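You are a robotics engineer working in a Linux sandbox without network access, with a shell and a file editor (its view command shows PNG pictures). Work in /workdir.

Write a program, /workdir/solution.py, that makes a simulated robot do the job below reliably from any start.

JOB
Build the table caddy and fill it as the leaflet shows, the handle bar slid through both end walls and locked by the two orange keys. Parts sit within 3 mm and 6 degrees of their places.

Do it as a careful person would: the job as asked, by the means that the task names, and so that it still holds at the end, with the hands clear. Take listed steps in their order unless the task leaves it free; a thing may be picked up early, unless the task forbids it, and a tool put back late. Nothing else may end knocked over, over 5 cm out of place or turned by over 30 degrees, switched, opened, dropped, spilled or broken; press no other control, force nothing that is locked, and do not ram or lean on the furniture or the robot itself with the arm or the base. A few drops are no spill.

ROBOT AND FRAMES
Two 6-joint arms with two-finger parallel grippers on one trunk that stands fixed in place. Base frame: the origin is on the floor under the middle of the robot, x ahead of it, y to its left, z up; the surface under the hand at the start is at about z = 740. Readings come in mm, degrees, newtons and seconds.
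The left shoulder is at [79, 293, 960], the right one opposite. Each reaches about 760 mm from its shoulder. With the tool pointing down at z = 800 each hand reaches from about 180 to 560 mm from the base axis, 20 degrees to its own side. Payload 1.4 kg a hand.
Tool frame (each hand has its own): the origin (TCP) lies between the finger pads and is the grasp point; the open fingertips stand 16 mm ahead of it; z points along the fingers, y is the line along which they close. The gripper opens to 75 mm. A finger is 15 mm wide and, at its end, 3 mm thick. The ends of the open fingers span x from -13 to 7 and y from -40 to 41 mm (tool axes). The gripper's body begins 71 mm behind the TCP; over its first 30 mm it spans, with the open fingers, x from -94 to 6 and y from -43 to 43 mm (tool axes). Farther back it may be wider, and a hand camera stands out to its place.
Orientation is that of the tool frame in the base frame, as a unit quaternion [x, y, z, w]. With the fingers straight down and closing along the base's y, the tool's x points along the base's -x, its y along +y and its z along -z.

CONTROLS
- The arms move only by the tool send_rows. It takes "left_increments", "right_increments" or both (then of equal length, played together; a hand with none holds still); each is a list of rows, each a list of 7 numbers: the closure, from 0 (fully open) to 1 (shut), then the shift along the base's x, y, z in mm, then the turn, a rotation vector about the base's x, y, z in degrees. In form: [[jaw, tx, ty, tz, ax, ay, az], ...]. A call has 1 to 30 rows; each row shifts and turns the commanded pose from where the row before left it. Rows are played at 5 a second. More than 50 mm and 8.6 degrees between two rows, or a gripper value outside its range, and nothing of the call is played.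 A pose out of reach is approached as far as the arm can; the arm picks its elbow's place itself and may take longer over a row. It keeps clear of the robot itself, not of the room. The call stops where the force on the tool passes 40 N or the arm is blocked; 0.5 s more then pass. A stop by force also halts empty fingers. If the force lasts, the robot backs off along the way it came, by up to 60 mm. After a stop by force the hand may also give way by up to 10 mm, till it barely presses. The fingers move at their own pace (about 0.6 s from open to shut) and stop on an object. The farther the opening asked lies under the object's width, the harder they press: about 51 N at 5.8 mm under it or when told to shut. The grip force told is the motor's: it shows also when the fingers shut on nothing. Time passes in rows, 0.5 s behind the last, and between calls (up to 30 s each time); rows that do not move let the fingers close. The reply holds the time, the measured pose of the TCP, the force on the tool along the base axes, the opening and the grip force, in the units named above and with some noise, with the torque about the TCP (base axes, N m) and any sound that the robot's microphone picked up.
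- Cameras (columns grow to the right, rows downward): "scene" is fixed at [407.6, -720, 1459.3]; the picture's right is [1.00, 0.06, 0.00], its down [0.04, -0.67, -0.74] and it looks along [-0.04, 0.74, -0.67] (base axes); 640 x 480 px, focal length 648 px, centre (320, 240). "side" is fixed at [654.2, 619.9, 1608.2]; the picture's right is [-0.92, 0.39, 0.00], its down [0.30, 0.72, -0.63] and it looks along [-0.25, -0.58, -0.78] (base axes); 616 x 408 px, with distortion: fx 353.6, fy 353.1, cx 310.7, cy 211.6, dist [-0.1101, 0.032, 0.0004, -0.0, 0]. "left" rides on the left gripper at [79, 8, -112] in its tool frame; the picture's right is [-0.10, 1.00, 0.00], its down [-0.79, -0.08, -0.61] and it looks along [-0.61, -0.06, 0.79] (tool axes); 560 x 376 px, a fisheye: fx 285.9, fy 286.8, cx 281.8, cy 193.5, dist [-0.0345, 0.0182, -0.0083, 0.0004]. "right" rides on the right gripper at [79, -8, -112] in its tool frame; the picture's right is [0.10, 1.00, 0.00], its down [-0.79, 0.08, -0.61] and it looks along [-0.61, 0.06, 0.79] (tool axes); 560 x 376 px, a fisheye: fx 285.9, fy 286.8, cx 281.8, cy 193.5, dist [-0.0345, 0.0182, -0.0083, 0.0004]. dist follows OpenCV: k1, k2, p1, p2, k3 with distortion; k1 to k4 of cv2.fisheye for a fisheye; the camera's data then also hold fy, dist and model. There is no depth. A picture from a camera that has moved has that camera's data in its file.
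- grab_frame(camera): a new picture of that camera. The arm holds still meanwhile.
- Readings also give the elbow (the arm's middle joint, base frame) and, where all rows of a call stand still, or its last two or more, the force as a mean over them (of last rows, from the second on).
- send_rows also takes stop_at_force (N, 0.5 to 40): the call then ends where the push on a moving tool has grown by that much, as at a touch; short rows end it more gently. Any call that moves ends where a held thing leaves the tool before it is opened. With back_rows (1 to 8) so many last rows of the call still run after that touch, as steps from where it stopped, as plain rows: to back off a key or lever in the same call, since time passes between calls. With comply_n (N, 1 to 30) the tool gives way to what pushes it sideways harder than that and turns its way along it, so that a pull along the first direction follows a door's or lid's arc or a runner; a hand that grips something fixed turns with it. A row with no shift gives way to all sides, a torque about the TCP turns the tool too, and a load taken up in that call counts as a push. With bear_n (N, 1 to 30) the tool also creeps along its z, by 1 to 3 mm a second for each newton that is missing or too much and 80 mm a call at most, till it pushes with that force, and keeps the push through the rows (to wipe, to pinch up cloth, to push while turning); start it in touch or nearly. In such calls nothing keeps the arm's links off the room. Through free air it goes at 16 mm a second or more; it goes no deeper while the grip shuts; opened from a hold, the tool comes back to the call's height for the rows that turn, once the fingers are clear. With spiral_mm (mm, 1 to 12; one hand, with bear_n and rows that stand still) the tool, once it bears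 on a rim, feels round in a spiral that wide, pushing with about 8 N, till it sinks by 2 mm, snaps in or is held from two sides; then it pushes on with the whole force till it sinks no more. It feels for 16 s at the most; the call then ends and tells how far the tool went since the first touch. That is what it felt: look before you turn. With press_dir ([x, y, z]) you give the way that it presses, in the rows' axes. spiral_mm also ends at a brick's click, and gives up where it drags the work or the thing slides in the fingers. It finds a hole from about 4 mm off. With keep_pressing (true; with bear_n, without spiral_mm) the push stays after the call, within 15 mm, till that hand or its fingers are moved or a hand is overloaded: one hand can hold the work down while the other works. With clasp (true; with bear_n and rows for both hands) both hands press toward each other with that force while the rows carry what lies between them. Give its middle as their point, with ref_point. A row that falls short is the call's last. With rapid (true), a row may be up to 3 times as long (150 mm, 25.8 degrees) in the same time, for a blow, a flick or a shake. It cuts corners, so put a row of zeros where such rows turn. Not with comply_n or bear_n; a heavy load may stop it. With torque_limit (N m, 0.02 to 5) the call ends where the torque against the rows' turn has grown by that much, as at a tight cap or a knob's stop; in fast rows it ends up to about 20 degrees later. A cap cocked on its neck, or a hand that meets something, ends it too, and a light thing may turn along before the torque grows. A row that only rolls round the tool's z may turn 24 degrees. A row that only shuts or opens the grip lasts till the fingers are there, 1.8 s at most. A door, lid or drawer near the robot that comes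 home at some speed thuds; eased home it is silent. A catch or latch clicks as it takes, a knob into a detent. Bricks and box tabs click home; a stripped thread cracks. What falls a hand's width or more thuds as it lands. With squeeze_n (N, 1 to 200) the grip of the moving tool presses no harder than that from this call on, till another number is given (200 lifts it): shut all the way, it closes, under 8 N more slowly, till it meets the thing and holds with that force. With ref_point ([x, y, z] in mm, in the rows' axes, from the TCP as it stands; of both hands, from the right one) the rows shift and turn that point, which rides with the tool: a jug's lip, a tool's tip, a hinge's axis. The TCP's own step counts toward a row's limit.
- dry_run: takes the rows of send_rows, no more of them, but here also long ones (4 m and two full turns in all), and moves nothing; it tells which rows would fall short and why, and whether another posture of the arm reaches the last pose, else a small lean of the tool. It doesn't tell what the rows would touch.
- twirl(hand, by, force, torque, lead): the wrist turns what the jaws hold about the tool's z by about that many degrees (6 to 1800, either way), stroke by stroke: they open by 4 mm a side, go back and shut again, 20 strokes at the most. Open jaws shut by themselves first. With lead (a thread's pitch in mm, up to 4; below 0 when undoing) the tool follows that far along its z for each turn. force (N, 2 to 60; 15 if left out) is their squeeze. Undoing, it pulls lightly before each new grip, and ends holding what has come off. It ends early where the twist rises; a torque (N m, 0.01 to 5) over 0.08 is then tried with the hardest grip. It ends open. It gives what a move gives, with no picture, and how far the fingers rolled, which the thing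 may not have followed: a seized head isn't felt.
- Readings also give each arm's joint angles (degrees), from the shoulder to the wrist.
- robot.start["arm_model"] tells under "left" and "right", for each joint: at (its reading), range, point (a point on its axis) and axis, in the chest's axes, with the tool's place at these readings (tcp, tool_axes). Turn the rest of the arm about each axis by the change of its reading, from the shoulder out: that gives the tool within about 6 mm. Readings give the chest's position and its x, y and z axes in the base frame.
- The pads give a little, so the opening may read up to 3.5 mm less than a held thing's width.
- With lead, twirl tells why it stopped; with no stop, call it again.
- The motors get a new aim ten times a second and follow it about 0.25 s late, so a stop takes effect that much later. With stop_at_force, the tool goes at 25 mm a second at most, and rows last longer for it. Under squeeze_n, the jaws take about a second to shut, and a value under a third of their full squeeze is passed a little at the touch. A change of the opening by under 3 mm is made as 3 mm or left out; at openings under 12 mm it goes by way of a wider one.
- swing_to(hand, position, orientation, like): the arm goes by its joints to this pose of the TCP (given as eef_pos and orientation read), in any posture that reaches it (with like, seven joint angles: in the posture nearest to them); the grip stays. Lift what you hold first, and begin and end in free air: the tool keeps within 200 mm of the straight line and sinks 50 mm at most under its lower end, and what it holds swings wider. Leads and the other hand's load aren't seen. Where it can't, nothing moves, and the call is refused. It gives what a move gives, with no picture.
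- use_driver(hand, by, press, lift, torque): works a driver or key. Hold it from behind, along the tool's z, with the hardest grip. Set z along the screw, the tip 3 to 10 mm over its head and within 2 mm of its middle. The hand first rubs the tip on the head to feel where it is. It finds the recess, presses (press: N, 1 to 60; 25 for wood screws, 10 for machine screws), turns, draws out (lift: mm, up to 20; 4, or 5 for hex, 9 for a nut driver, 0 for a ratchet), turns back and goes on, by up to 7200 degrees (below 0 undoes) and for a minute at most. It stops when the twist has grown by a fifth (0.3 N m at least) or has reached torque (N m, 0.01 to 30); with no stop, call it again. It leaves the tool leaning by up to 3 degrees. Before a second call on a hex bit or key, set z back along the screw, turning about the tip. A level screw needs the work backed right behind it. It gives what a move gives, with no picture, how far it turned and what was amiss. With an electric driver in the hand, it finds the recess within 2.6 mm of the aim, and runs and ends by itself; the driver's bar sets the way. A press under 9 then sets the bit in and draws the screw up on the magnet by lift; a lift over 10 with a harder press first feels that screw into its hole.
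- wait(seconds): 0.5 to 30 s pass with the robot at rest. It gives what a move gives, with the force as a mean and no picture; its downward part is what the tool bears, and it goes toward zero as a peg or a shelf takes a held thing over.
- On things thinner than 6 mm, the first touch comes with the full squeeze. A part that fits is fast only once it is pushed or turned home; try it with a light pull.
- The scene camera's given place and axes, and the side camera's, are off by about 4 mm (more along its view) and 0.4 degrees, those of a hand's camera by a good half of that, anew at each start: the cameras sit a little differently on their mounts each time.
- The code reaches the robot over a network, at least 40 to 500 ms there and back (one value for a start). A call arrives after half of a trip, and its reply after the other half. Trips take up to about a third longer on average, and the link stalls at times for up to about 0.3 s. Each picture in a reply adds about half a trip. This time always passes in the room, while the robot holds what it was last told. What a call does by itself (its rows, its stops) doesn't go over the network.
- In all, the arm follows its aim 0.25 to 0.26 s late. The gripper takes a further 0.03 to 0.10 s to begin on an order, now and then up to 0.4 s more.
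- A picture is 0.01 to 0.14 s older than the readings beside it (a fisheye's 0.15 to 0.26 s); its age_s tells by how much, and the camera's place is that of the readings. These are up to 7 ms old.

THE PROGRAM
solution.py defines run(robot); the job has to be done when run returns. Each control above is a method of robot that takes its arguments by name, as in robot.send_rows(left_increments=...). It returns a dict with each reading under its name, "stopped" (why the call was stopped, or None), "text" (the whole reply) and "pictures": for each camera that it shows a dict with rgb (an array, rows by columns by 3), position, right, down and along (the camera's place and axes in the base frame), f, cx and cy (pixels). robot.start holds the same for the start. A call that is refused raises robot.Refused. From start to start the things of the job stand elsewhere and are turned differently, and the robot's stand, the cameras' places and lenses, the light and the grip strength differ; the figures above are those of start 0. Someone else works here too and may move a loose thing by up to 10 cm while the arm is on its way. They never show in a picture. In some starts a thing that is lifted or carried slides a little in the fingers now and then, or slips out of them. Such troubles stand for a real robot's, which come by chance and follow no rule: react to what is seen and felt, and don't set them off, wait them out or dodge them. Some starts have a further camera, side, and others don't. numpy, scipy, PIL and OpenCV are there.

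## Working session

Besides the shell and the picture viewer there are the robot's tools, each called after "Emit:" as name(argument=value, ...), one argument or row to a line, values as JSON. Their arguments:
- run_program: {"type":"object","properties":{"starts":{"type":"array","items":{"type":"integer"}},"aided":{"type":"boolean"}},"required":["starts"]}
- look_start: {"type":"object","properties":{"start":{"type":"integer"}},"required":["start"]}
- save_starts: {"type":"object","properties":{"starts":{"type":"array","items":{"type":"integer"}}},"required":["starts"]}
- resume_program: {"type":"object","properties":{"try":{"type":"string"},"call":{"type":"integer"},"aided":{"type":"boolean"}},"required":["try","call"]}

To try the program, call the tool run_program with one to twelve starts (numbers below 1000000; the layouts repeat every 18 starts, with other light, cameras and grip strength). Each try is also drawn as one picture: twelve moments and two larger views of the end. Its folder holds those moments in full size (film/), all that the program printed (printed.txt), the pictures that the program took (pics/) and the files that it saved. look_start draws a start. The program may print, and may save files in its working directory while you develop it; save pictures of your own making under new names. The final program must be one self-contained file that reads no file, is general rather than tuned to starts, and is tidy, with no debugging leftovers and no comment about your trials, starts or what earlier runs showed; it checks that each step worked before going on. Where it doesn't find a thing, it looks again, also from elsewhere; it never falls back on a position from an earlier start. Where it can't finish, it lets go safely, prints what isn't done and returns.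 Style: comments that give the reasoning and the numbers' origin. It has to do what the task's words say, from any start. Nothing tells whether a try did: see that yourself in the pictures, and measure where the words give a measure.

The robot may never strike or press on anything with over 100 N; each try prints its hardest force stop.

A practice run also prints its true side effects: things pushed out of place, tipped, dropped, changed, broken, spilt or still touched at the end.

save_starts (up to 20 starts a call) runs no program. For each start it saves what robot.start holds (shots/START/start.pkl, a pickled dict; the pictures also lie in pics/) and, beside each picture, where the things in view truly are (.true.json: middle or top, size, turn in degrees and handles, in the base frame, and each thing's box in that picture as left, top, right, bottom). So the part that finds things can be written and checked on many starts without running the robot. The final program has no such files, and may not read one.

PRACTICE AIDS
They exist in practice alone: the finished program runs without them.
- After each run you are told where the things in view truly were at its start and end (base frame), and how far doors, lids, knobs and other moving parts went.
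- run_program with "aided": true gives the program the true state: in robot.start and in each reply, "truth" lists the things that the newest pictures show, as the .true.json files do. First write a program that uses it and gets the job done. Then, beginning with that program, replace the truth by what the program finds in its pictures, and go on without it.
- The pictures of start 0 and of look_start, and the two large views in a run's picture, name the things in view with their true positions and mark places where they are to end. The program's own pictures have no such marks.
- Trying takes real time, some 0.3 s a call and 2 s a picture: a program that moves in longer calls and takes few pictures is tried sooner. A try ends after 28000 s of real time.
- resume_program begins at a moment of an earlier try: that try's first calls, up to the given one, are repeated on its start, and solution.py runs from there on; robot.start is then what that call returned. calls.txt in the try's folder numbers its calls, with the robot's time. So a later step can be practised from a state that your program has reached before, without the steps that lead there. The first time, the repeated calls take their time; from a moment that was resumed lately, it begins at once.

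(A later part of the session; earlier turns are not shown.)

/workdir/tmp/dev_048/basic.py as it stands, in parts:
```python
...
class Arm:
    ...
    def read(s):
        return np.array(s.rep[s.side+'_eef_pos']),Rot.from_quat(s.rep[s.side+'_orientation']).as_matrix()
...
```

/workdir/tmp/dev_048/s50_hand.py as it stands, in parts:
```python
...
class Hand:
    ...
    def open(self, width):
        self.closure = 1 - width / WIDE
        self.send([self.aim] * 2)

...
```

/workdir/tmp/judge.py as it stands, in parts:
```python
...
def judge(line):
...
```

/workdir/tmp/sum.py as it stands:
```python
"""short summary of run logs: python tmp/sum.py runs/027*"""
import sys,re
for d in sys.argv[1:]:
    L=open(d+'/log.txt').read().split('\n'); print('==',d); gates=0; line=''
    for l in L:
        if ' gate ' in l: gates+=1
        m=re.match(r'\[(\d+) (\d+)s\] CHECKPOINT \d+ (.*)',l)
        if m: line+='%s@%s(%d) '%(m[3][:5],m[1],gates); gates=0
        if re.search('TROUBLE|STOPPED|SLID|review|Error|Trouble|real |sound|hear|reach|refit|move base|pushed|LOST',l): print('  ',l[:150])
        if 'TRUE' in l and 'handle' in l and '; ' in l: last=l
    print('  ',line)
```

Emit:
run_program(
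  starts=[50,51,54,55],
)

```text
start 50: the program ran to its end; ended at 1275 s after 725 calls; force stops 0; side effects: none; picture: runs/048_start50/film.png
truly, at the start (base frame, mm): caddy base middle [297.0, 129.0, 746.0], turned -124.0 degrees; side wall middle [425.0, 150.0, 778.0], turned -90.0 degrees; side wall middle [515.0, 150.0, 778.0], turned -90.0 degrees; tabbed divider middle [470.0, 150.0, 778.0], turned -90.0 degrees; cross divider middle [425.0, -255.0, 770.0], turned -90.0 degrees; end wall middle [470.0, -255.0, 815.0], turned -90.0 degrees; end wall middle [515.0, -255.0, 815.0], turned -90.0 degrees; handle bar middle [325.0, -230.0, 758.0], turned -90.0 degrees; orange key middle [363.0, -395.0, 770.0], turned -90.0 degrees; orange key middle [407.0, -395.0, 770.0], turned -90.0 degrees; salt shaker middle [548.0, -85.0, 780.0], turned -11.0 degrees; pepper shaker middle [371.0, 352.0, 780.0], turned -83.0 degrees; sauce bottle middle [603.0, 307.0, 791.0], turned 140.0 degrees; mustard bottle middle [523.0, 331.0, 791.0], turned 29.0 degrees; red letter v middle [365.0, -640.0, 783.0], turned -90.0 degrees; red letter i middle [425.0, -640.0, 783.0], turned -90.0 degrees
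truly, at the end (base frame, mm): caddy base middle [288.0, -31.0, 746.0], turned 166.0 degrees; side wall middle [274.0, -86.0, 772.0], turned -14.0 degrees; side wall middle [302.0, 23.0, 772.0], turned -14.0 degrees; tabbed divider middle [288.0, -31.0, 772.0], turned -14.0 degrees; cross divider middle [288.0, -31.0, 776.0], turned -104.0 degrees; end wall middle [342.0, -45.0, 821.0], turned -104.0 degrees; end wall middle [234.0, -18.0, 821.0], turned -104.0 degrees; handle bar middle [288.0, -31.0, 877.0], turned -14.0 degrees; orange key middle [348.0, -45.0, 886.0], turned 76.0 degrees; orange key middle [227.0, -16.0, 886.0], turned 76.0 degrees; salt shaker middle [253.0, -52.0, 792.0], turned 95.0 degrees; pepper shaker middle [308.0, -65.0, 792.0], turned -127.0 degrees; sauce bottle middle [267.0, 1.0, 803.0], turned 21.0 degrees; mustard bottle middle [322.0, -12.0, 803.0], turned -30.0 degrees
The caddy is built and filled.

start 51: the program ran to its end; ended at 1299 s after 639 calls; force stops 0; side effects: none; picture: runs/048_start51/film.png
truly, at the start (base frame, mm): caddy base middle [476.0, 126.0, 746.0], turned 90.0 degrees; side wall middle [475.0, 300.0, 778.0], turned -90.0 degrees; side wall middle [565.0, 300.0, 778.0], turned -90.0 degrees; tabbed divider middle [520.0, 300.0, 778.0], turned -90.0 degrees; cross divider middle [475.0, -105.0, 770.0], turned -90.0 degrees; end wall middle [520.0, -105.0, 815.0], turned -90.0 degrees; end wall middle [565.0, -105.0, 815.0], turned -90.0 degrees; handle bar middle [375.0, -80.0, 758.0], turned -90.0 degrees; orange key middle [413.0, -245.0, 770.0], turned -90.0 degrees; orange key middle [457.0, -245.0, 770.0], turned -90.0 degrees; salt shaker middle [627.0, 224.0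, 780.0], turned -158.0 degrees; pepper shaker middle [473.0, 430.0, 780.0], turned 121.0 degrees; sauce bottle middle [322.0, 206.0, 791.0], turned -138.0 degrees; mustard bottle middle [422.0, 512.0, 791.0], turned 60.0 degrees; red letter v middle [415.0, -490.0, 783.0], turned -90.0 degrees; red letter s middle [415.0, -550.0, 783.0], turned -90.0 degrees
truly, at the end (base frame, mm): caddy base middle [332.0, 129.0, 746.0], turned 149.0 degrees; side wall middle [361.0, 177.0, 772.0], turned 149.0 degrees; side wall middle [303.0, 81.0, 772.0], turned 149.0 degrees; tabbed divider middle [332.0, 129.0, 772.0], turned 149.0 degrees; cross divider middle [332.0, 129.0, 776.0], turned -121.0 degrees; end wall middle [284.0, 158.0, 821.0], turned -121.0 degrees; end wall middle [380.0, 100.0, 821.0], turned -121.0 degrees; handle bar middle [333.0, 129.0, 877.0], turned -31.0 degrees; orange key middle [386.0, 97.0, 886.0], turned 59.0 degrees; orange key middle [279.0, 162.0, 886.0], turned 59.0 degrees; salt shaker middle [370.0, 139.0, 792.0], turned 126.0 degrees; pepper shaker middle [322.0, 167.0, 792.0], turned 105.0 degrees; sauce bottle middle [341.0, 90.0, 803.0], turned 116.0 degrees; mustard bottle middle [294.0, 118.0, 803.0], turned -31.0 degrees; red letter v middle [415.0, -490.0, 783.0], turned -90.0 degrees; red letter i middle [475.0, -490.0, 783.0], turned -90.0 degrees
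The caddy is built and filled.

start 54: the program ran to its end; ended at 1011 s after 589 calls; force stops 0; side effects: none; picture: runs/048_start54/film.png
truly, at the start (base frame, mm): caddy base middle [450.0, 62.0, 746.0], turned 137.0 degrees; side wall middle [425.0, 250.0, 778.0], turned -90.0 degrees; side wall middle [515.0, 250.0, 778.0], turned -90.0 degrees; tabbed divider middle [470.0, 250.0, 778.0], turned -90.0 degrees; cross divider middle [425.0, -155.0, 770.0], turned -90.0 degrees; end wall middle [470.0, -155.0, 815.0], turned -90.0 degrees; end wall middle [515.0, -155.0, 815.0], turned -90.0 degrees; handle bar middle [325.0, -130.0, 758.0], turned -90.0 degrees; orange key middle [363.0, -295.0, 770.0], turned -90.0 degrees; orange key middle [407.0, -295.0, 770.0], turned -90.0 degrees; salt shaker middle [285.0, 369.0, 780.0], turned -113.0 degrees; pepper shaker middle [573.0, 254.0, 780.0], turned -10.0 degrees; sauce bottle middle [284.0, 30.0, 791.0], turned 45.0 degrees; mustard bottle middle [562.0, 413.0, 791.0], turned -79.0 degrees; red letter v middle [365.0, -540.0, 783.0], turned -90.0 degrees; red letter i middle [425.0, -540.0, 783.0], turned -90.0 degrees
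truly, at the end (base frame, mm): caddy base middle [451.0, 62.0, 746.0], turned 137.0 degrees; side wall middle [413.0, 21.0, 772.0], turned -43.0 degrees; side wall middle [489.0, 103.0, 772.0], turned -43.0 degrees; tabbed divider middle [451.0, 62.0, 772.0], turned -43.0 degrees; cross divider middle [451.0, 62.0, 776.0], turned -133.0 degrees; end wall middle [492.0, 24.0, 821.0], turned -133.0 degrees; end wall middle [410.0, 100.0, 821.0], turned -133.0 degrees; handle bar middle [451.0, 62.0, 877.0], turned -43.0 degrees; orange key middle [405.0, 105.0, 886.0], turned 47.0 degrees; orange key middle [498.0, 19.0, 886.0], turned 48.0 degrees; salt shaker middle [411.0, 60.0, 792.0], turned 98.0 degrees; pepper shaker middle [451.0, 23.0, 792.0], turned -38.0 degrees; sauce bottle middle [449.0, 103.0, 803.0], turned 137.0 degrees; mustard bottle middle [491.0, 64.0, 803.0], turned -92.0 degrees; red letter v middle [365.0, -540.0, 783.0], turned -90.0 degrees; red letter i middle [425.0, -540.0, 783.0], turned -90.0 degrees
The caddy is built and filled.

start 55: the program ran to its end; ended at 1251 s after 755 calls; force stops 0; side effects: none; picture: runs/048_start55/film.png
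truly, at the start (base frame, mm): caddy base middle [362.0, -34.0, 746.0], turned -75.0 degrees; side wall middle [475.0, 200.0, 778.0], turned -90.0 degrees; side wall middle [565.0, 200.0, 778.0], turned -90.0 degrees; tabbed divider middle [520.0, 200.0, 778.0], turned -90.0 degrees; cross divider middle [475.0, -205.0, 770.0], turned -90.0 degrees; end wall middle [520.0, -205.0, 815.0], turned -90.0 degrees; end wall middle [565.0, -205.0, 815.0], turned -90.0 degrees; handle bar middle [376.0, -175.0, 758.0], turned -92.0 degrees; orange key middle [413.0, -345.0, 770.0], turned -90.0 degrees; orange key middle [457.0, -345.0, 770.0], turned -90.0 degrees; salt shaker middle [587.0, -56.0, 780.0], turned -56.0 degrees; pepper shaker middle [324.0, 263.0, 780.0], turned -170.0 degrees; sauce bottle middle [509.0, 34.0, 791.0], turned -64.0 degrees; mustard bottle middle [360.0, 403.0, 791.0], turned 55.0 degrees
truly, at the end (base frame, mm): caddy base middle [338.0, 26.0, 746.0], turned -104.0 degrees; side wall middle [283.0, 40.0, 772.0], turned -104.0 degrees; side wall middle [392.0, 12.0, 772.0], turned -104.0 degrees; tabbed divider middle [338.0, 26.0, 772.0], turned 76.0 degrees; cross divider middle [338.0, 26.0, 776.0], turned 166.0 degrees; end wall middle [324.0, -28.0, 821.0], turned 166.0 degrees; end wall middle [352.0, 80.0, 821.0], turned 166.0 degrees; handle bar middle [338.0, 27.0, 877.0], turned -104.0 degrees; orange key middle [323.0, -34.0, 886.0], turned -14.0 degrees; orange key middle [354.0, 88.0, 886.0], turned -14.0 degrees; salt shaker middle [317.0, 59.0, 792.0], turned 18.0 degrees; pepper shaker middle [302.0, 6.0, 792.0], turned 70.0 degrees; sauce bottle middle [372.0, 47.0, 803.0], turned -49.0 degrees; mustard bottle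 middle [357.0, -9.0, 803.0], turned -19.0 degrees
The caddy is built and filled.
```

```bash
cd /workdir; cat > tmp/j048.txt <<'E'
50: 288 -31 746 166; 274 -86 772 -14; 302 23 772 -14; 288 -31 772 -14; 288 -31 776 -104; 342 -45 821 -104; 234 -18 821 -104; 288 -31 877 -14; 348 -45 886 76; 227 -16 886 76; 253 -52 792 95; 308 -65 792 -127; 267 1 803 21; 322 -12 803 -30
51: 332 129 746 149; 361 177 772 149; 303 81 772 149; 332 129 772 149; 332 129 776 -121; 284 158 821 -121; 380 100 821 -121; 333 129 877 -31; 386 97 886 59; 279 162 886 59; 370 139 792 126; 322 167 792 105; 341 90 803 116; 294 118 803 -31
54: 451 62 746 137; 413 21 772 -43; 489 103 772 -43; 451 62 772 -43; 451 62 776 -133; 492 24 821 -133; 410 100 821 -133; 451 62 877 -43; 405 105 886 47; 498 19 886 48; 411 60 792 98; 451 23 792 -38; 449 103 803 137; 491 64 803 -92
55: 338 26 746 -104; 283 40 772 -104; 392 12 772 -104; 338 26 772 76; 338 26 776 166; 324 -28 821 166; 352 80 821 166; 338 27 877 -104; 323 -34 886 -14; 354 88 886 -14; 317 59 792 18; 302 6 792 70; 372 47 803 -49; 357 -9 803 -19
E
head -3 tmp/j047.txt; python tmp/judge.py tmp/j048.txt; python tmp/sum.py runs/048*; grep -E "REFIT|review|TROUBLE|TRIM" runs/048*/log.txt | cut -c1-170
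```

```text
41: base 287 106 746 179; side 287 50 772 -1; side 288 162 772 -1; tabb 287 106 772 -1; cros 287 106 776 -91; end 343 105 821 -91; end 231 107 821 -91; hand 288 106 877 0; key 350 106 886 90; key 225 107 886 -90; salt 258 78 792 0; pepp 315 78 792 0; sauc 259 134 803 0; must 315 135 803 0
43: base 282 104 746 179; side 281 48 772 -1; side 283 160 772 179; tabb 282 104 772 -1; cros 282 103 776 -91; end 338 103 821 -91; end 226 104 821 -91; hand 282 104 877 -1; key 345 103 886 -91; key 219 105 886 -90; salt 253 74 792 0; pepp 309 76 792 0; sauc 254 132 803 0; must 310 131 803 0
44: base 282 98 746 179.5; side 281 42 772 0; side 282 154 772 180; tabb 281 98 772 180; cros 281 98 776 -91; end 337 97 821 -91; end 225 98 821 -90; hand 282 98 877 0; key 344 98 886 90; key 219 98 886 -90; salt 253 69 792 0; pepp 309 70 792 0; sauc 254 127 803 0; must 310 127 803 0
== runs/048_start50
   [20 28s] move base left [26.  68.7 12. ] [-1.  0.  0.] [280. -34.] -14.999999999999993 31
   [331 545s]    SLID [ 1.79 -0.    1.3  -0.02 -0.64  0.01]
   [347 564s]    SLID [-0.58 -0.16 -1.04  0.02 -2.81 -0.02]
   [424 693s] review salt shaker [-0.33 -0.2 ]
   [424 693s] review pepper shaker [-0.55  0.02]
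   [424 693s] review sauce bottle [-0.11 -1.29]
   [424 693s] review mustard bottle [ 0.4  -1.15]
   [479 802s]    SLID [-0.82  0.   -1.82 -0.05 -0.26 -0.04]
   [657 1049s] pushed -6.8 [ 0.13  0.22  1.37  0.05 -0.32 -0.19] [  0.53  -0.16 124.67] 3.1 -0.6
   [662 1055s] pushed -4.1 [-0.06  0.34  1.15 -0.07 -0.13 -0.17] [ -2.34  -0.11 124.64] 0.6 1.8
   [706 1178s] pushed 3.0 [ 0.49 -0.17  0.51 -0.2  -0.01 -0.27] [ -0.52  -0.08 124.63] 0.9 1.6
   [721 1260s] review -0.1 [0.17 0.21 0.11 0.33 0.07 0.1 ]
   [725 1274s] real 1915 s
   surve@20(0) base@38(0) side @102(3) tabbe@148(2) side @181(1) cross@226(2) salt @273(1) peppe@316(1) sauce@375(1) musta@419(1) end w@460(2) end w@504(2) handl@586(2) key@669(4) key@721(1) 
== runs/048_start51
   [20 34s] move base left [26.  68.7 12. ] [1. 0. 0.] [331.5 128. ] 150.0 31
   [292 620s]    SLID [-1.55  0.02 -1.3   0.05 -0.04 -0.02]
   [332 702s]    SLID [-1.1  -0.02 -1.77 -0.06  1.19 -0.02]
   [362 757s] review salt shaker [ 0.29 -0.04]
   [362 757s] review pepper shaker [ 0.09 -0.23]
   [362 757s] review sauce bottle [0.68 1.28]
   [362 757s] review mustard bottle [-0.8   0.95]
   [573 1170s] pushed -3.7 [-0.27  0.44  1.82  0.08  0.04  0.04] [  0.95  -0.76 124.78] 1.9 -0.3
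   [578 1177s] pushed -2.9 [-0.5   0.35  0.02 -0.16  0.15  0.13] [  2.44  -0.78 124.79] 0.6 1.0
   [622 1260s] pushed 2.8 [ 0.51 -0.12  4.3  -0.12 -0.17  0.21] [ -0.4   -0.76 124.75] 2.1 0.1
   [635 1286s] review 0.5 [0.14 0.13 0.08 0.26 0.06 0.08]
   [639 1299s] real 1528 s
   surve@20(0) base@53(0) side @83(1) tabbe@113(1) side @145(1) cross@185(2) salt @228(1) peppe@276(1) sauce@315(1) musta@358(1) end w@406(2) end w@450(2) handl@537(2) key@585(1) key@635(1) 
== runs/048_start54
   [214 380s]    SLID [-0.75  0.1  -1.33 -0.06  1.79  0.01]
   [327 556s] review salt shaker [-0.33  1.03]
   [327 556s] review pepper shaker [-0.39 -0.4 ]
   [327 556s] review sauce bottle [-0.89  0.44]
   [327 556s] review mustard bottle [ 0.47 -0.04]
   [531 907s] pushed 4.3 [-1.02 -0.09  0.33  0.42  0.18 -0.19] [  1.15   0.1  124.48] 0.8 1.2
   [572 970s] pushed -1.9 [ 0.01 -0.39  0.3  -0.13  0.23 -0.07] [  0.53   0.86 124.47] 1.5 1.3
   [585 997s] review 1.0 [0.17 0.11 0.1  0.29 0.07 0.07]
   [589 1011s] real 1292 s
   surve@20(0) base@20(0) side @51(1) tabbe@80(1) side @112(1) cross@154(2) salt @196(1) peppe@239(1) sauce@280(1) musta@323(1) end w@370(2) end w@413(2) handl@494(2) key@538(1) key@585(1) 
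== runs/048_start55
   [20 25s] move base right [ 30.  -68.7  12. ] [ 1. -0.  0.] [334.5  20. ] -105.00000000000001 14
   [122 249s]    SLID [17.16  0.1  14.02  0.   -0.1  -0.03]
   [375 672s] review salt shaker [1.28 0.66]
   [375 672s] review pepper shaker [ 0.25 -0.89]
   [375 672s] review sauce bottle [-1.13  0.67]
   [375 672s] review mustard bottle [ 0.98 -0.29]
   [456 825s]    SLID [ 0.28 -0.03 -1.   -0.18  4.72  0.02]
   [461 833s]    SLID [ 0.76 -0.15 -1.8  -0.07  3.54  0.  ]
   [466 840s]    SLID [-1.14 -0.05  2.33  0.    2.64 -0.07]
   [505 905s] TROUBLE the handle bar sticks
   [690 1143s] pushed -7.0 [ 0.24  0.59  0.44 -0.43  0.36 -0.3 ] [ -0.28   0.87 124.44] 2.6 0.2
   [695 1148s] pushed -3.6 [-0.05  0.5   0.59 -0.28  0.25 -0.07] [ -2.33   0.92 124.36] 0.5 2.2
   [738 1216s] pushed 2.9 [ 0.4   0.53  0.13  0.24 -0.4   0.13] [ -0.35   0.6  124.57] 1.5 1.9
   [751 1238s] review -0.8 [0.14 0.2  0.1  0.3  0.07 0.1 ]
   [755 1250s] real 1700 s
   surve@20(0) base@37(0) side @70(1) tabbe@102(1) side @140(1) cross@180(2) salt @227(1) peppe@286(1) sauce@331(1) musta@370(1) end w@417(2) end w@473(2) handl@661(10) key@702(1) key@751(1) 
runs/048_start50/log.txt:[304 494s]    REFIT pepper shaker [0.64 0.52] [0.78 0.6 ]
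runs/048_start50/log.txt:[316 511s]    REFIT pepper shaker [0.76 0.38] [0.76 0.72]
runs/048_start50/log.txt:[347 564s]    REFIT sauce bottle [0.55 0.51] [0.68 0.61]
runs/048_start50/log.txt:[359 580s] TRIM
runs/048_start50/log.txt:[424 693s]    REFIT salt shaker [0.81 0.45] [0.81 0.71]
runs/048_start50/log.txt:[424 693s] review salt shaker [-0.33 -0.2 ]
runs/048_start50/log.txt:[424 693s] review pepper shaker [-0.55  0.02]
runs/048_start50/log.txt:[424 693s] review sauce bottle [-0.11 -1.29]
runs/048_start50/log.txt:[424 693s] review mustard bottle [ 0.4  -1.15]
runs/048_start50/log.txt:[721 1260s] review -0.1 [0.17 0.21 0.11 0.33 0.07 0.1 ]
runs/048_start51/log.txt:[362 757s] review salt shaker [ 0.29 -0.04]
runs/048_start51/log.txt:[362 757s] review pepper shaker [ 0.09 -0.23]
runs/048_start51/log.txt:[362 757s] review sauce bottle [0.68 1.28]
runs/048_start51/log.txt:[362 757s] review mustard bottle [-0.8   0.95]
runs/048_start51/log.txt:[635 1286s] review 0.5 [0.14 0.13 0.08 0.26 0.06 0.08]
runs/048_start54/log.txt:[196 347s]    REFIT salt shaker [0.9 0.5] [0.9  0.76]
runs/048_start54/log.txt:[327 556s]    REFIT salt shaker [0.47] [0.71]
runs/048_start54/log.txt:[327 556s] review salt shaker [-0.33  1.03]
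runs/048_start54/log.txt:[327 556s]    REFIT pepper shaker [0.72 0.54] [0.79 0.68]
runs/048_start54/log.txt:[327 556s] review pepper shaker [-0.39 -0.4 ]
runs/048_start54/log.txt:[327 556s] review sauce bottle [-0.89  0.44]
runs/048_start54/log.txt:[327 556s] review mustard bottle [ 0.47 -0.04]
runs/048_start54/log.txt:[585 997s] review 1.0 [0.17 0.11 0.1  0.29 0.07 0.07]
runs/048_start55/log.txt:[122 249s]    REFIT side wall [0.03 0.22] [0.64 0.62]
runs/048_start55/log.txt:[268 484s] TRIM
runs/048_start55/log.txt:[375 672s] review salt shaker [1.28 0.66]
runs/048_start55/log.txt:[375 672s] review pepper shaker [ 0.25 -0.89]
runs/048_start55/log.txt:[375 672s] review sauce bottle [-1.13  0.67]
runs/048_start55/log.txt:[375 672s] review mustard bottle [ 0.98 -0.29]
runs/048_start55/log.txt:[505 905s] TROUBLE the handle bar sticks
runs/048_start55/log.txt:[751 1238s] review -0.8 [0.14 0.2  0.1  0.3  0.07 0.1 ]
```

```bash
cd /workdir; cat tmp/judge.py; python tmp/judge.py tmp/j048.txt; sed -n '/^\[473/,/^\[665/p' runs/048_start55/log.txt | grep -v "  look" | cut -c1-200
```

```text
"""python tmp/judge.py FILE...: each line holds 'name middle [x, y, z], turned a degrees; ...' (or short: name x y z a;). Offsets of all parts in the base's axes."""
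import sys,re,numpy as np
def R(a): a=np.radians(a); return np.array([[np.cos(a),-np.sin(a)],[np.sin(a),np.cos(a)]])
def wrap(a,p): return (a+p/2)%p-p/2
SEATS={'side':[(0,56,772,0),(0,-56,772,0)],'tabb':[(0,0,772,0)],'cros':[(0,0,776,90)],'end':[(56,0,821,90),(-56,0,821,90)],'hand':[(0,0,877,0)],'key':[(62.8,0,886,90),(-62.8,0,886,90)],
 'salt':[(-28,-28,792,None)],'pepp':[(28,-28,792,None)],'sauc':[(-28,28,803,None)],'must':[(28,28,803,None)]}
def judge(line):
    T=[]
    for item in line.split(';'):
        n=re.findall(r'-?\d+\.?\d*',item.split(':')[-1])
        k=next((k for k in ['base']+list(SEATS) if k in item.split(':')[-1]),None)
        if k and len(n)>=4: T.append((k,np.array(n[:4],float)))
    b=next(v for k,v in T if k=='base'); best=None
    for flip in(0,180):
        c,yaw=b[:2].copy(),b[3]+flip
        for it in range(2):
            rows=[]
            for k,v in T:
                if k=='base': continue
                p=(v[:2]-c)@R(yaw); s=min(SEATS[k],key=lambda s:np.hypot(*(p-s[:2])))
                rows.append((k,np.r_[p-s[:2],v[2]-s[2]],0 if s[3] is None else wrap(v[3]-yaw-s[3],180),np.array(s[:2])))
            if it==0:   # the rounding of the base's own numbers is evened out by the snug walls
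                f=[r for r in rows if r[0] in('side','tabb','cros') and np.abs(r[1]).max()<2]
                if f: c=c+R(yaw)@(np.sum([r[1][:2] for r in f],0)/(len(f)+1))
        worst=max(np.linalg.norm(r[1]) for r in rows); tot=sum(np.linalg.norm(r[1]) for r in rows)
        if best is None or tot<best[2]: best=(worst,rows,tot)
    worst,rows,_=best; ang=max(abs(r[2]) for r in rows)
    return '%s %d parts, worst %.1f mm %.0f deg | '%('OK  ' if worst<=3 and ang<=6 and len(rows)==13 else 'FAIL',len(rows),worst,ang)+' '.join('%s %.1f'%(r[0],np.linalg.norm(r[1])) for r in rows if np.linalg.norm(r[1])>1.2)
if __name__=='__main__':
    for f in sys.argv[1:]:
        for line in open(f):
            if 'base' in line: print(line.split(':')[0][:12] if ':' in line else f,judge(line))
[473 850s] checked end wall [-0.19  0.24 -0.4  -0.18  0.07 -0.13]
[473 850s] TRUE  
[473 850s] CHECKPOINT 473 end wall
[473 850s] handle bar right [85.76 -0.   10.11] [-0.28  0.   -0.96]
[483 872s]    shut 15.2
[496 896s] gate 148 [152.55  -0.05   0.06   0.11  -0.4   -0.13] [143.42   0.12  -1.66  -0.04  -0.71  -0.15] F [-1.7, -2.1, 0.2]
[500 899s]    seen [144.02  -0.02  -1.84   0.02  -0.78  -0.42]
[505 905s] slid 135 [142.57  -0.61  -2.12  -0.19  -0.93  -0.35] [344.01  20.12]
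[505 905s] TROUBLE the handle bar sticks
[521 934s] gate 148 [152.73   0.96  -0.34  -0.1   -0.08  -0.39] [143.52   0.38  -1.52  -0.08  -0.9    0.08] F [-2.3, -3.2, 0.1]
[525 937s]    seen [144.93   0.28  -1.4    0.    -0.88  -0.17]
[533 947s] gate 148 [152.04  -0.68  -0.61   0.01  -0.24  -0.06] [143.17  -0.69  -2.42  -0.02  -0.95  -0.22] F [-2.2, -2.0, 0.8]
[537 951s]    seen [144.52  -0.79  -2.41   0.09  -0.9   -0.41]
[546 962s] gate 148 [151.93   0.65  -0.43  -0.08  -0.1   -0.23] [144.39   0.44  -2.27  -0.2   -0.96  -0.32] F [-1.1, -2.6, -0.3]
[550 965s]    seen [144.94   0.76  -1.78  -0.14  -0.94  -0.41]
[559 976s] gate 148 [151.18   0.72   0.92   0.16   0.05  -0.07] [143.67   1.29  -1.22   0.06  -0.74  -0.07] F [-2.5, -2.6, -1.3]
[563 980s]    seen [144.91   1.17  -0.85   0.08  -0.72  -0.32]
[572 991s] gate 148 [151.78  -1.2   -1.01  -0.01  -0.04   0.19] [143.79   0.94  -3.05   0.12  -0.79  -0.38] F [-2.5, -3.3, 0.5]
[576 994s]    seen [144.74   1.15  -2.8    0.06  -0.76  -0.52]
[582 1002s] gate 148 [151.33   0.59  -0.77   0.08   0.11   0.37] [144.31   1.17  -3.02   0.08  -0.7   -0.19] F [-2.3, -2.6, -1.0]
[586 1005s]    seen [144.67   1.68  -2.74   0.06  -0.63  -0.3 ]
[593 1014s] gate 148 [152.17   0.78  -1.02  -0.22  -0.02  -0.15] [143.4    1.2   -3.53   0.06  -0.8   -0.29] F [-2.5, -3.1, 1.2]
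[597 1017s]    seen [144.71   1.39  -2.94   0.11  -0.77  -0.44]
[604 1026s] gate 148 [152.41  -1.43   2.6    0.03   0.05   0.15] [141.85  -0.56   0.92   0.24  -0.26  -0.29] F [-1.8, -1.8, -1.0]
[608 1030s]    seen [141.71  -0.41   1.1    0.31  -0.31  -0.36]
[613 1035s] slid 135 [136.03  -0.36   0.12  -0.29   0.3   -0.28] [345.21  23.1 ]
[618 1043s] slid 105 [106.08  -0.19  -0.41  -0.16   0.63  -0.17] [345.18  23.03]
[623 1050s] slid 75 [75.25  0.03 -0.38  0.09  0.51 -0.18] [345.11  22.96]
[628 1057s] slid 48 [49.76  0.22 -0.06 -0.08  0.66  0.  ] [345.21  22.8 ]
[640 1073s] gate 36 [40.76  0.11 -0.17  0.    0.14 -0.12] [30.56 -0.26 -0.29  0.07 -0.29 -0.16] F [-1.5, -2.4, 1.9]
[644 1076s]    seen [30.41  0.1  -0.17  0.05  0.12 -0.22]
[649 1082s] slid 22 [23.53  0.14 -0.11  0.09  0.08 -0.3 ] [345.26  22.99]
[654 1088s] slid 1.5 [ 3.91  0.42 -0.23  0.11 -0.17 -0.34] [345.34  23.04]
[661 1097s] bar [ 3.59  0.33 -0.21  0.22  0.04 -0.11] 6.309918864718497 -2.6646867354422525
[661 1097s] TRUE  
[661 1097s] CHECKPOINT 661 handle bar
[661 1097s] key right [ 0.  0. 30.] [ 0.  0. -1.]
```

```bash
cd /workdir; python - <<'E'
s=open('tmp/judge.py').read()
s=s.replace("    T=[]\n","""    T=[]
    if 'base' not in line: line=';'.join(k+' '+v for k,v in zip('base side side tabb cros end end hand key key salt pepp sauc must'.split(),line.split(':')[-1].split(';')))
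""").replace("if 'base' in line: print","if ';' in line: print")
open('tmp/judge.py','w').write(s)
E
python tmp/judge.py tmp/j048.txt; sed -n '/^\[483/,/^\[550/p' runs/048_start55/log.txt | cut -c1-200; ls runs/048_start55/ov | sed -n '/^48/,/^55/p' | tr '\n' ' '
```

```text
50 OK   13 parts, worst 1.8 mm 0 deg | key 1.7 sauc 1.8
51 OK   13 parts, worst 1.5 mm 0 deg | must 1.5
54 OK   13 parts, worst 1.6 mm 1 deg | pepp 1.5 sauc 1.6
55 OK   13 parts, worst 1.9 mm 0 deg | key 1.5 pepp 1.9 must 1.6
[483 872s]    shut 15.2
[488 887s]   look l rightr:98 keyblo:100 base:92 sidewa:71 crossd:76 endwal:86 pepper:71 mustar:91 key:44 key:30 handle:89 
[490 888s]   look r leftra:100 rightr:88 keyblo:66 base:91 endwal:100 handle:80 
[493 892s]   look l rightr:96 keyblo:100 base:92 sidewa:63 crossd:66 endwal:79 pepper:64 mustar:91 handle:85 key:32 key:33 
[495 893s]   look r leftra:100 rightr:97 keyblo:42 base:92 endwal:93 handle:77 
[496 896s] gate 148 [152.55  -0.05   0.06   0.11  -0.4   -0.13] [143.42   0.12  -1.66  -0.04  -0.71  -0.15] F [-1.7, -2.1, 0.2]
[498 897s]   look l rightr:98 keyblo:100 handle:89 key:44 key:41 base:96 sidewa:67 crossd:57 endwal:83 pepper:60 mustar:93 
[500 899s]   look r leftra:100 rightr:100 base:90 sidewa:100 endwal:88 handle:79 
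[500 899s]    seen [144.02  -0.02  -1.84   0.02  -0.78  -0.42]
[503 903s]   look l rightr:98 keyblo:100 handle:93 key:35 key:50 base:96 sidewa:67 crossd:41 endwal:79 pepper:69 mustar:100 
[505 905s]   look r leftra:100 rightr:100 base:93 sidewa:33 endwal:94 handle:80 
[505 905s] slid 135 [142.57  -0.61  -2.12  -0.19  -0.93  -0.35] [344.01  20.12]
[505 905s] TROUBLE the handle bar sticks
[512 922s]   look l leftra:63 rightr:99 keyblo:97 base:95 sidewa:51 crossd:18 endwal:59 endwal:64 saltsh:73 pepper:31 sauceb:6 mustar:55 handle:92 key:81 key:58 
[514 925s]   look r leftra:100 rightr:89 keyblo:53 base:86 endwal:100 handle:81 
[518 929s]   look l leftra:71 rightr:98 keyblo:97 base:97 sidewa:52 crossd:14 endwal:58 endwal:50 saltsh:65 pepper:33 sauceb:0 mustar:61 handle:93 key:60 key:67 
[520 931s]   look r leftra:100 rightr:100 base:85 endwal:93 handle:79 
[521 934s] gate 148 [152.73   0.96  -0.34  -0.1   -0.08  -0.39] [143.52   0.38  -1.52  -0.08  -0.9    0.08] F [-2.3, -3.2, 0.1]
[523 935s]   look l leftra:90 rightr:96 keyblo:97 handle:96 key:70 key:75 base:97 sidewa:54 crossd:19 endwal:47 endwal:56 saltsh:74 pepper:37 sauceb:0 mustar:55 
[525 937s]   look r leftra:100 rightr:100 base:83 sidewa:75 endwal:94 handle:76 
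[525 937s]    seen [144.93   0.28  -1.4    0.    -0.88  -0.17]
[530 942s]   look l leftra:85 rightr:97 keyblo:95 base:95 sidewa:49 crossd:19 endwal:50 endwal:52 saltsh:71 pepper:37 sauceb:6 mustar:61 handle:92 key:70 key:84 
[532 945s]   look r leftra:100 rightr:100 base:88 endwal:100 handle:79 
[533 947s] gate 148 [152.04  -0.68  -0.61   0.01  -0.24  -0.06] [143.17  -0.69  -2.42  -0.02  -0.95  -0.22] F [-2.2, -2.0, 0.8]
[535 948s]   look l leftra:100 rightr:95 keyblo:96 handle:91 key:50 key:88 base:100 sidewa:52 crossd:13 endwal:51 endwal:56 saltsh:72 pepper:31 sauceb:11 mustar:52 
[537 951s]   look r leftra:100 rightr:100 base:85 sidewa:75 endwal:100 handle:79 
[537 951s]    seen [144.52  -0.79  -2.41   0.09  -0.9   -0.41]
[541 955s]   look l leftra:100 rightr:98 keyblo:97 base:99 sidewa:47 crossd:18 endwal:56 endwal:54 saltsh:73 pepper:34 sauceb:12 mustar:58 handle:92 key:80 key:84 
[543 957s]   look r leftra:100 rightr:100 base:88 endwal:100 handle:80 sidewa:87 
[546 962s] gate 148 [151.93   0.65  -0.43  -0.08  -0.1   -0.23] [144.39   0.44  -2.27  -0.2   -0.96  -0.32] F [-1.1, -2.6, -0.3]
[548 963s]   look l leftra:100 rightr:97 keyblo:97 handle:94 key:80 key:71 base:96 sidewa:54 crossd:18 endwal:59 endwal:52 saltsh:67 pepper:41 sauceb:5 mustar:58 
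[550 965s]   look r leftra:100 rightr:100 base:86 endwal:100 handle:79 
480.png 488.png 490.png 493.png 495.png 498.png 500.png 503.png 505.png 512.png 514.png 518.png 520.png 523.png 525.png 530.png 532.png 535.png 537.png 541.png 543.png 548.png 550.png 
```

```bash
cd /workdir; python tmp/mont.py tmp/m.png 2 0.8 runs/048_start55/ov/{493,498,495,523}.png; cat dev/s10_shapes.py | sed -n '150,256p'
```

```text
    def __init__(self, centres, radii):
        self.centres, self.radii = centres, radii

    def cast(self, eye, rays):
        along = rays @ (self.centres - eye).T
        inside = self.radii ** 2 - np.sum((self.centres - eye) ** 2, 1) + along ** 2
        enter = along - np.sqrt(np.maximum(inside, 0))
        far = np.where((inside > 0) & (enter > 0), enter, np.inf).min(1)
        return far, np.where(np.isfinite(far), HIDDEN, NOTHING)


def oblong(x, y, width, height):
    return [(x + i * width / 2, y + j * height / 2) for i, j in ((-1, -1), (1, -1), (1, 1), (-1, 1))]


def rounded(width, height, radius):
    arcs = [(np.array(corner), np.radians(180 + 90 * i + np.array([0, 22.5, 45, 67.5, 90])))
            for i, corner in enumerate(oblong(0, 0, width - 2 * radius, height - 2 * radius))]
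    return np.vstack([corner + radius * np.c_[np.cos(a), np.sin(a)] for corner, a in arcs])


def notches(mouth, root):
    """The three chamfered notches along an edge, from -x to +x."""
    half, lead = SLOT / 2, np.sign(root - mouth) * 2.5
    shape = [(-half - 1.5, mouth), (-half, mouth + lead), (-half, root), (half, root), (half, mouth + lead), (half + 1.5, mouth)]
    return [(x + dx, z) for x in (-PITCH, 0, PITCH) for dx, z in shape]


def diamonds(x, z, spread, size):
    return [[(x + i * spread + k * size, z + j * spread + m * size) for k, m in ((1, 0), (0, 1), (-1, 0), (0, -1))]
            for i, j in ((1, 0), (0, 1), (-1, 0), (0, -1))]


def mirrored(half):
    return half + [(-x, z) for x, z in half[::-1]]


# Sizes in mm, measured from close pictures of the parts. Walls have x along them, z up and their
# origin in the middle of the edge that stands on the base.
PITCH, SLOT = 56.0, 6.4       # between the walls; width of a notch for the 6 mm sheet
BAR_Z, KEY_X = 125.3, 62.8    # the bar's slot over the base; the keys' holes from the bar's middle
TABS = [(x + dx, z) for x in (-28, 28) for dx, z in ((-10, 0), (-10, -7), (-9, -9), (9, -9), (10, -7), (10, 0))]
TABBED = [(-70, 0)] + TABS + [(70, 0), (70, 48)] + notches(48, 23.7)[::-1] + [(-70, 48)]
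SIDE_WALL = Plate([TABBED] + diamonds(-28, 24, 7, 4.3) + diamonds(28, 24, 7, 4.3), -3, 3, GREEN, True, -0.01)
DIVIDER = Plate([TABBED], -3, 3, WOOD, True)
CROSS = Plate([[(-70, 0)] + notches(0, 24.3) + [(70, 0), (70, 48), (-70, 48)]], -3, 3, WOOD, True)
END_WALL = Plate([notches(0, 24.3) + mirrored([(70, 0), (70, 56), (20, 133), (12, 138)]), oblong(0, BAR_Z, 16.6, 6.6)]
                 + diamonds(0, 82, 8.5, 5.3), -3, 3, GREEN, True)
BAR = Plate([mirrored([(86, -8), (89, -7), (89, 7), (86, 8)]), oblong(-KEY_X, 0, 6.6, 7.6), oblong(KEY_X, 0, 6.6, 7.6)],
            -3, 3, WOOD)
KEY = Plate([mirrored([(2.5, -17), (3.5, -15), (3.5, 0), (7, 0), (10, 12), (10, 26), (6, 30)])], -3, 3, ORANGE, True, -0.01, 2)
BASE = Plate([rounded(150, 150, 8)] + [oblong(x, y, 20.4, 6.3) for x in (-28, 28) for y in (-PITCH, 0, PITCH)], -12, 0, WOOD)
LEFT_RACK = Plate([rounded(160, 125, 6)], -18, 0, GREY, step=5)
RIGHT_RACK = Plate([rounded(170, 125, 6)], -18, 0, GREY, step=5)
KEY_BLOCK = Plate([rounded(50, 90, 6)], -24, 0, GREY)
CRADLE = Lump([(x, y, z) for x in (-54, 54) for y in (-19, 19) for z in (-18, -6)])   # under the bar
SHAKER = [[(19, 0), (21, 2.5), (21, 60), (16, 66)], [(17, 66), (17, 75.5), (12, 79.5), (5, 81)]]
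SQUEEZER = [[(19, 0), (21, 2.5), (21, 68), (14, 76)], [(15, 76), (15, 84.5), (4, 86)], [(4, 86), (1.5, 102)]]

# The gripper in tool axes. Each finger is a wedge with a gusset toward -x; y counts from its pad.
FINGER = np.array([(8, -1, 17), (8, 4, 17), (-14, -1, 17), (-14, 4, 17), (8, 0, -71), (8, 25, -60), (8, 25, -71),
                   (-92, 0, -71), (-92, 0, -62), (-92, 9, -71)], float)
FINGERS = [Lump(FINGER * (1, side, 1)) for side in (1, -1)]
PALM = Lump([(x, y, z) for x in (-94, 8) for y in (-44, 44) for z in (-64, -105)])
WRIST = Lump([(x, y, z) for x in (-78, -10) for y in (-34, 34) for z in (-105, -210)])
TIP = np.array([(5.5, 0, 15.5), (-5, 0, 15.5), (5.5, 3.1, 15.5), (-5, 3.1, 15.5), (-18.9, 0, 0), (-28, 0, -14), (7, 0, -14), (7, 7.1, -14)])


def fingertip(side):
    """The exact end of a finger. Its own camera sees it, which tells how that camera sits."""
    tip = Lump(TIP * (1, side, 1), BLACK)
    tip.marks = tip.outline_marks(1.5)
    tip.marks = tip.marks[tip.marks[:, 2] > -12]
    return tip


def hand_bodies(tool, opening):
    return [(PALM, tool), (WRIST, tool)] + [(finger, tool @ pose((0, side * opening / 2, 0))) for finger, side in zip(FINGERS, (1, -1))]


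# The same as balls (x, y, z, radius), to plan moves with.
FINGER_BALLS = np.array([(3.5, 1.5, 13.5, 2), (3.5, 2, 7, 3), (3, 3, -1, 4), (3, 3, -8, 4), (2, 4, -16, 6), (0, 7, -30, 9), (-2, 12, -50, 13),
                         (-3.5, 2, 6, 3), (-7, 3, -3, 4), (-11, 3, -15, 5), (-17, 4, -30, 6), (-28, 4, -48, 8),
                         # closely spaced along the gusset's edge, which may come down on a wall's top
                         (-3.5, 1.5, 13.5, 2), (-8, 1.5, 9.5, 2.5), (-12, 1.5, 5, 2.5), (-16, 1.5, 0.5, 2.5), (-19.5, 1.5, -4.5, 2.5),
                         (-22.5, 1.5, -9.5, 2.5), (-25.5, 1.5, -15, 3), (-29, 2, -21, 4), (-34, 2, -28, 5), (-41, 2, -36, 5),
                         (-49, 3, -45, 6), (-59, 3, -53, 6), (-70, 4, -61, 8), (-86, 4, -65, 8)])
BODY_BALLS = np.array([(x, y, -84, 18) for x in (-82, -57, -32, -6) for y in (-32, 0, 32)]
                      + [(-44, 0, -120, 37), (88, 0, -120, 22), (55, 0, -126, 13), (20, 0, -132, 13)], float)


def hand_balls(opening):
    finger = FINGER_BALLS + (0, opening / 2, 0, 0)
    return np.vstack([finger, finger * (1, -1, 1, 1), BODY_BALLS])


def skin(shape, step=16.0):
    """Small balls all over a carried part."""
    if isinstance(shape, Bottle):
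        return np.array([(x, y, z, 10) for x, y in oblong(0, 0, 16, 16) for z in (9, 28, 47, 64)])
    loop = shape.loops[0][ConvexHull(shape.loops[0]).vertices]
    rim = np.vstack([np.linspace(a, b, int(np.ceil(np.linalg.norm(b - a) / step)), endpoint=False)
                     for a, b in zip(loop, np.roll(loop, -1, 0))])
    rim = np.vstack([rim, (rim[::2] + rim.mean(0)) / 2])
    half = (shape.high - shape.low) / 2
    rim = rim - half * unit(rim - rim.mean(0))
    return np.c_[put(shape.axes, np.c_[rim, np.full(len(rim), shape.low + half)]), np.full(len(rim), half)]
```

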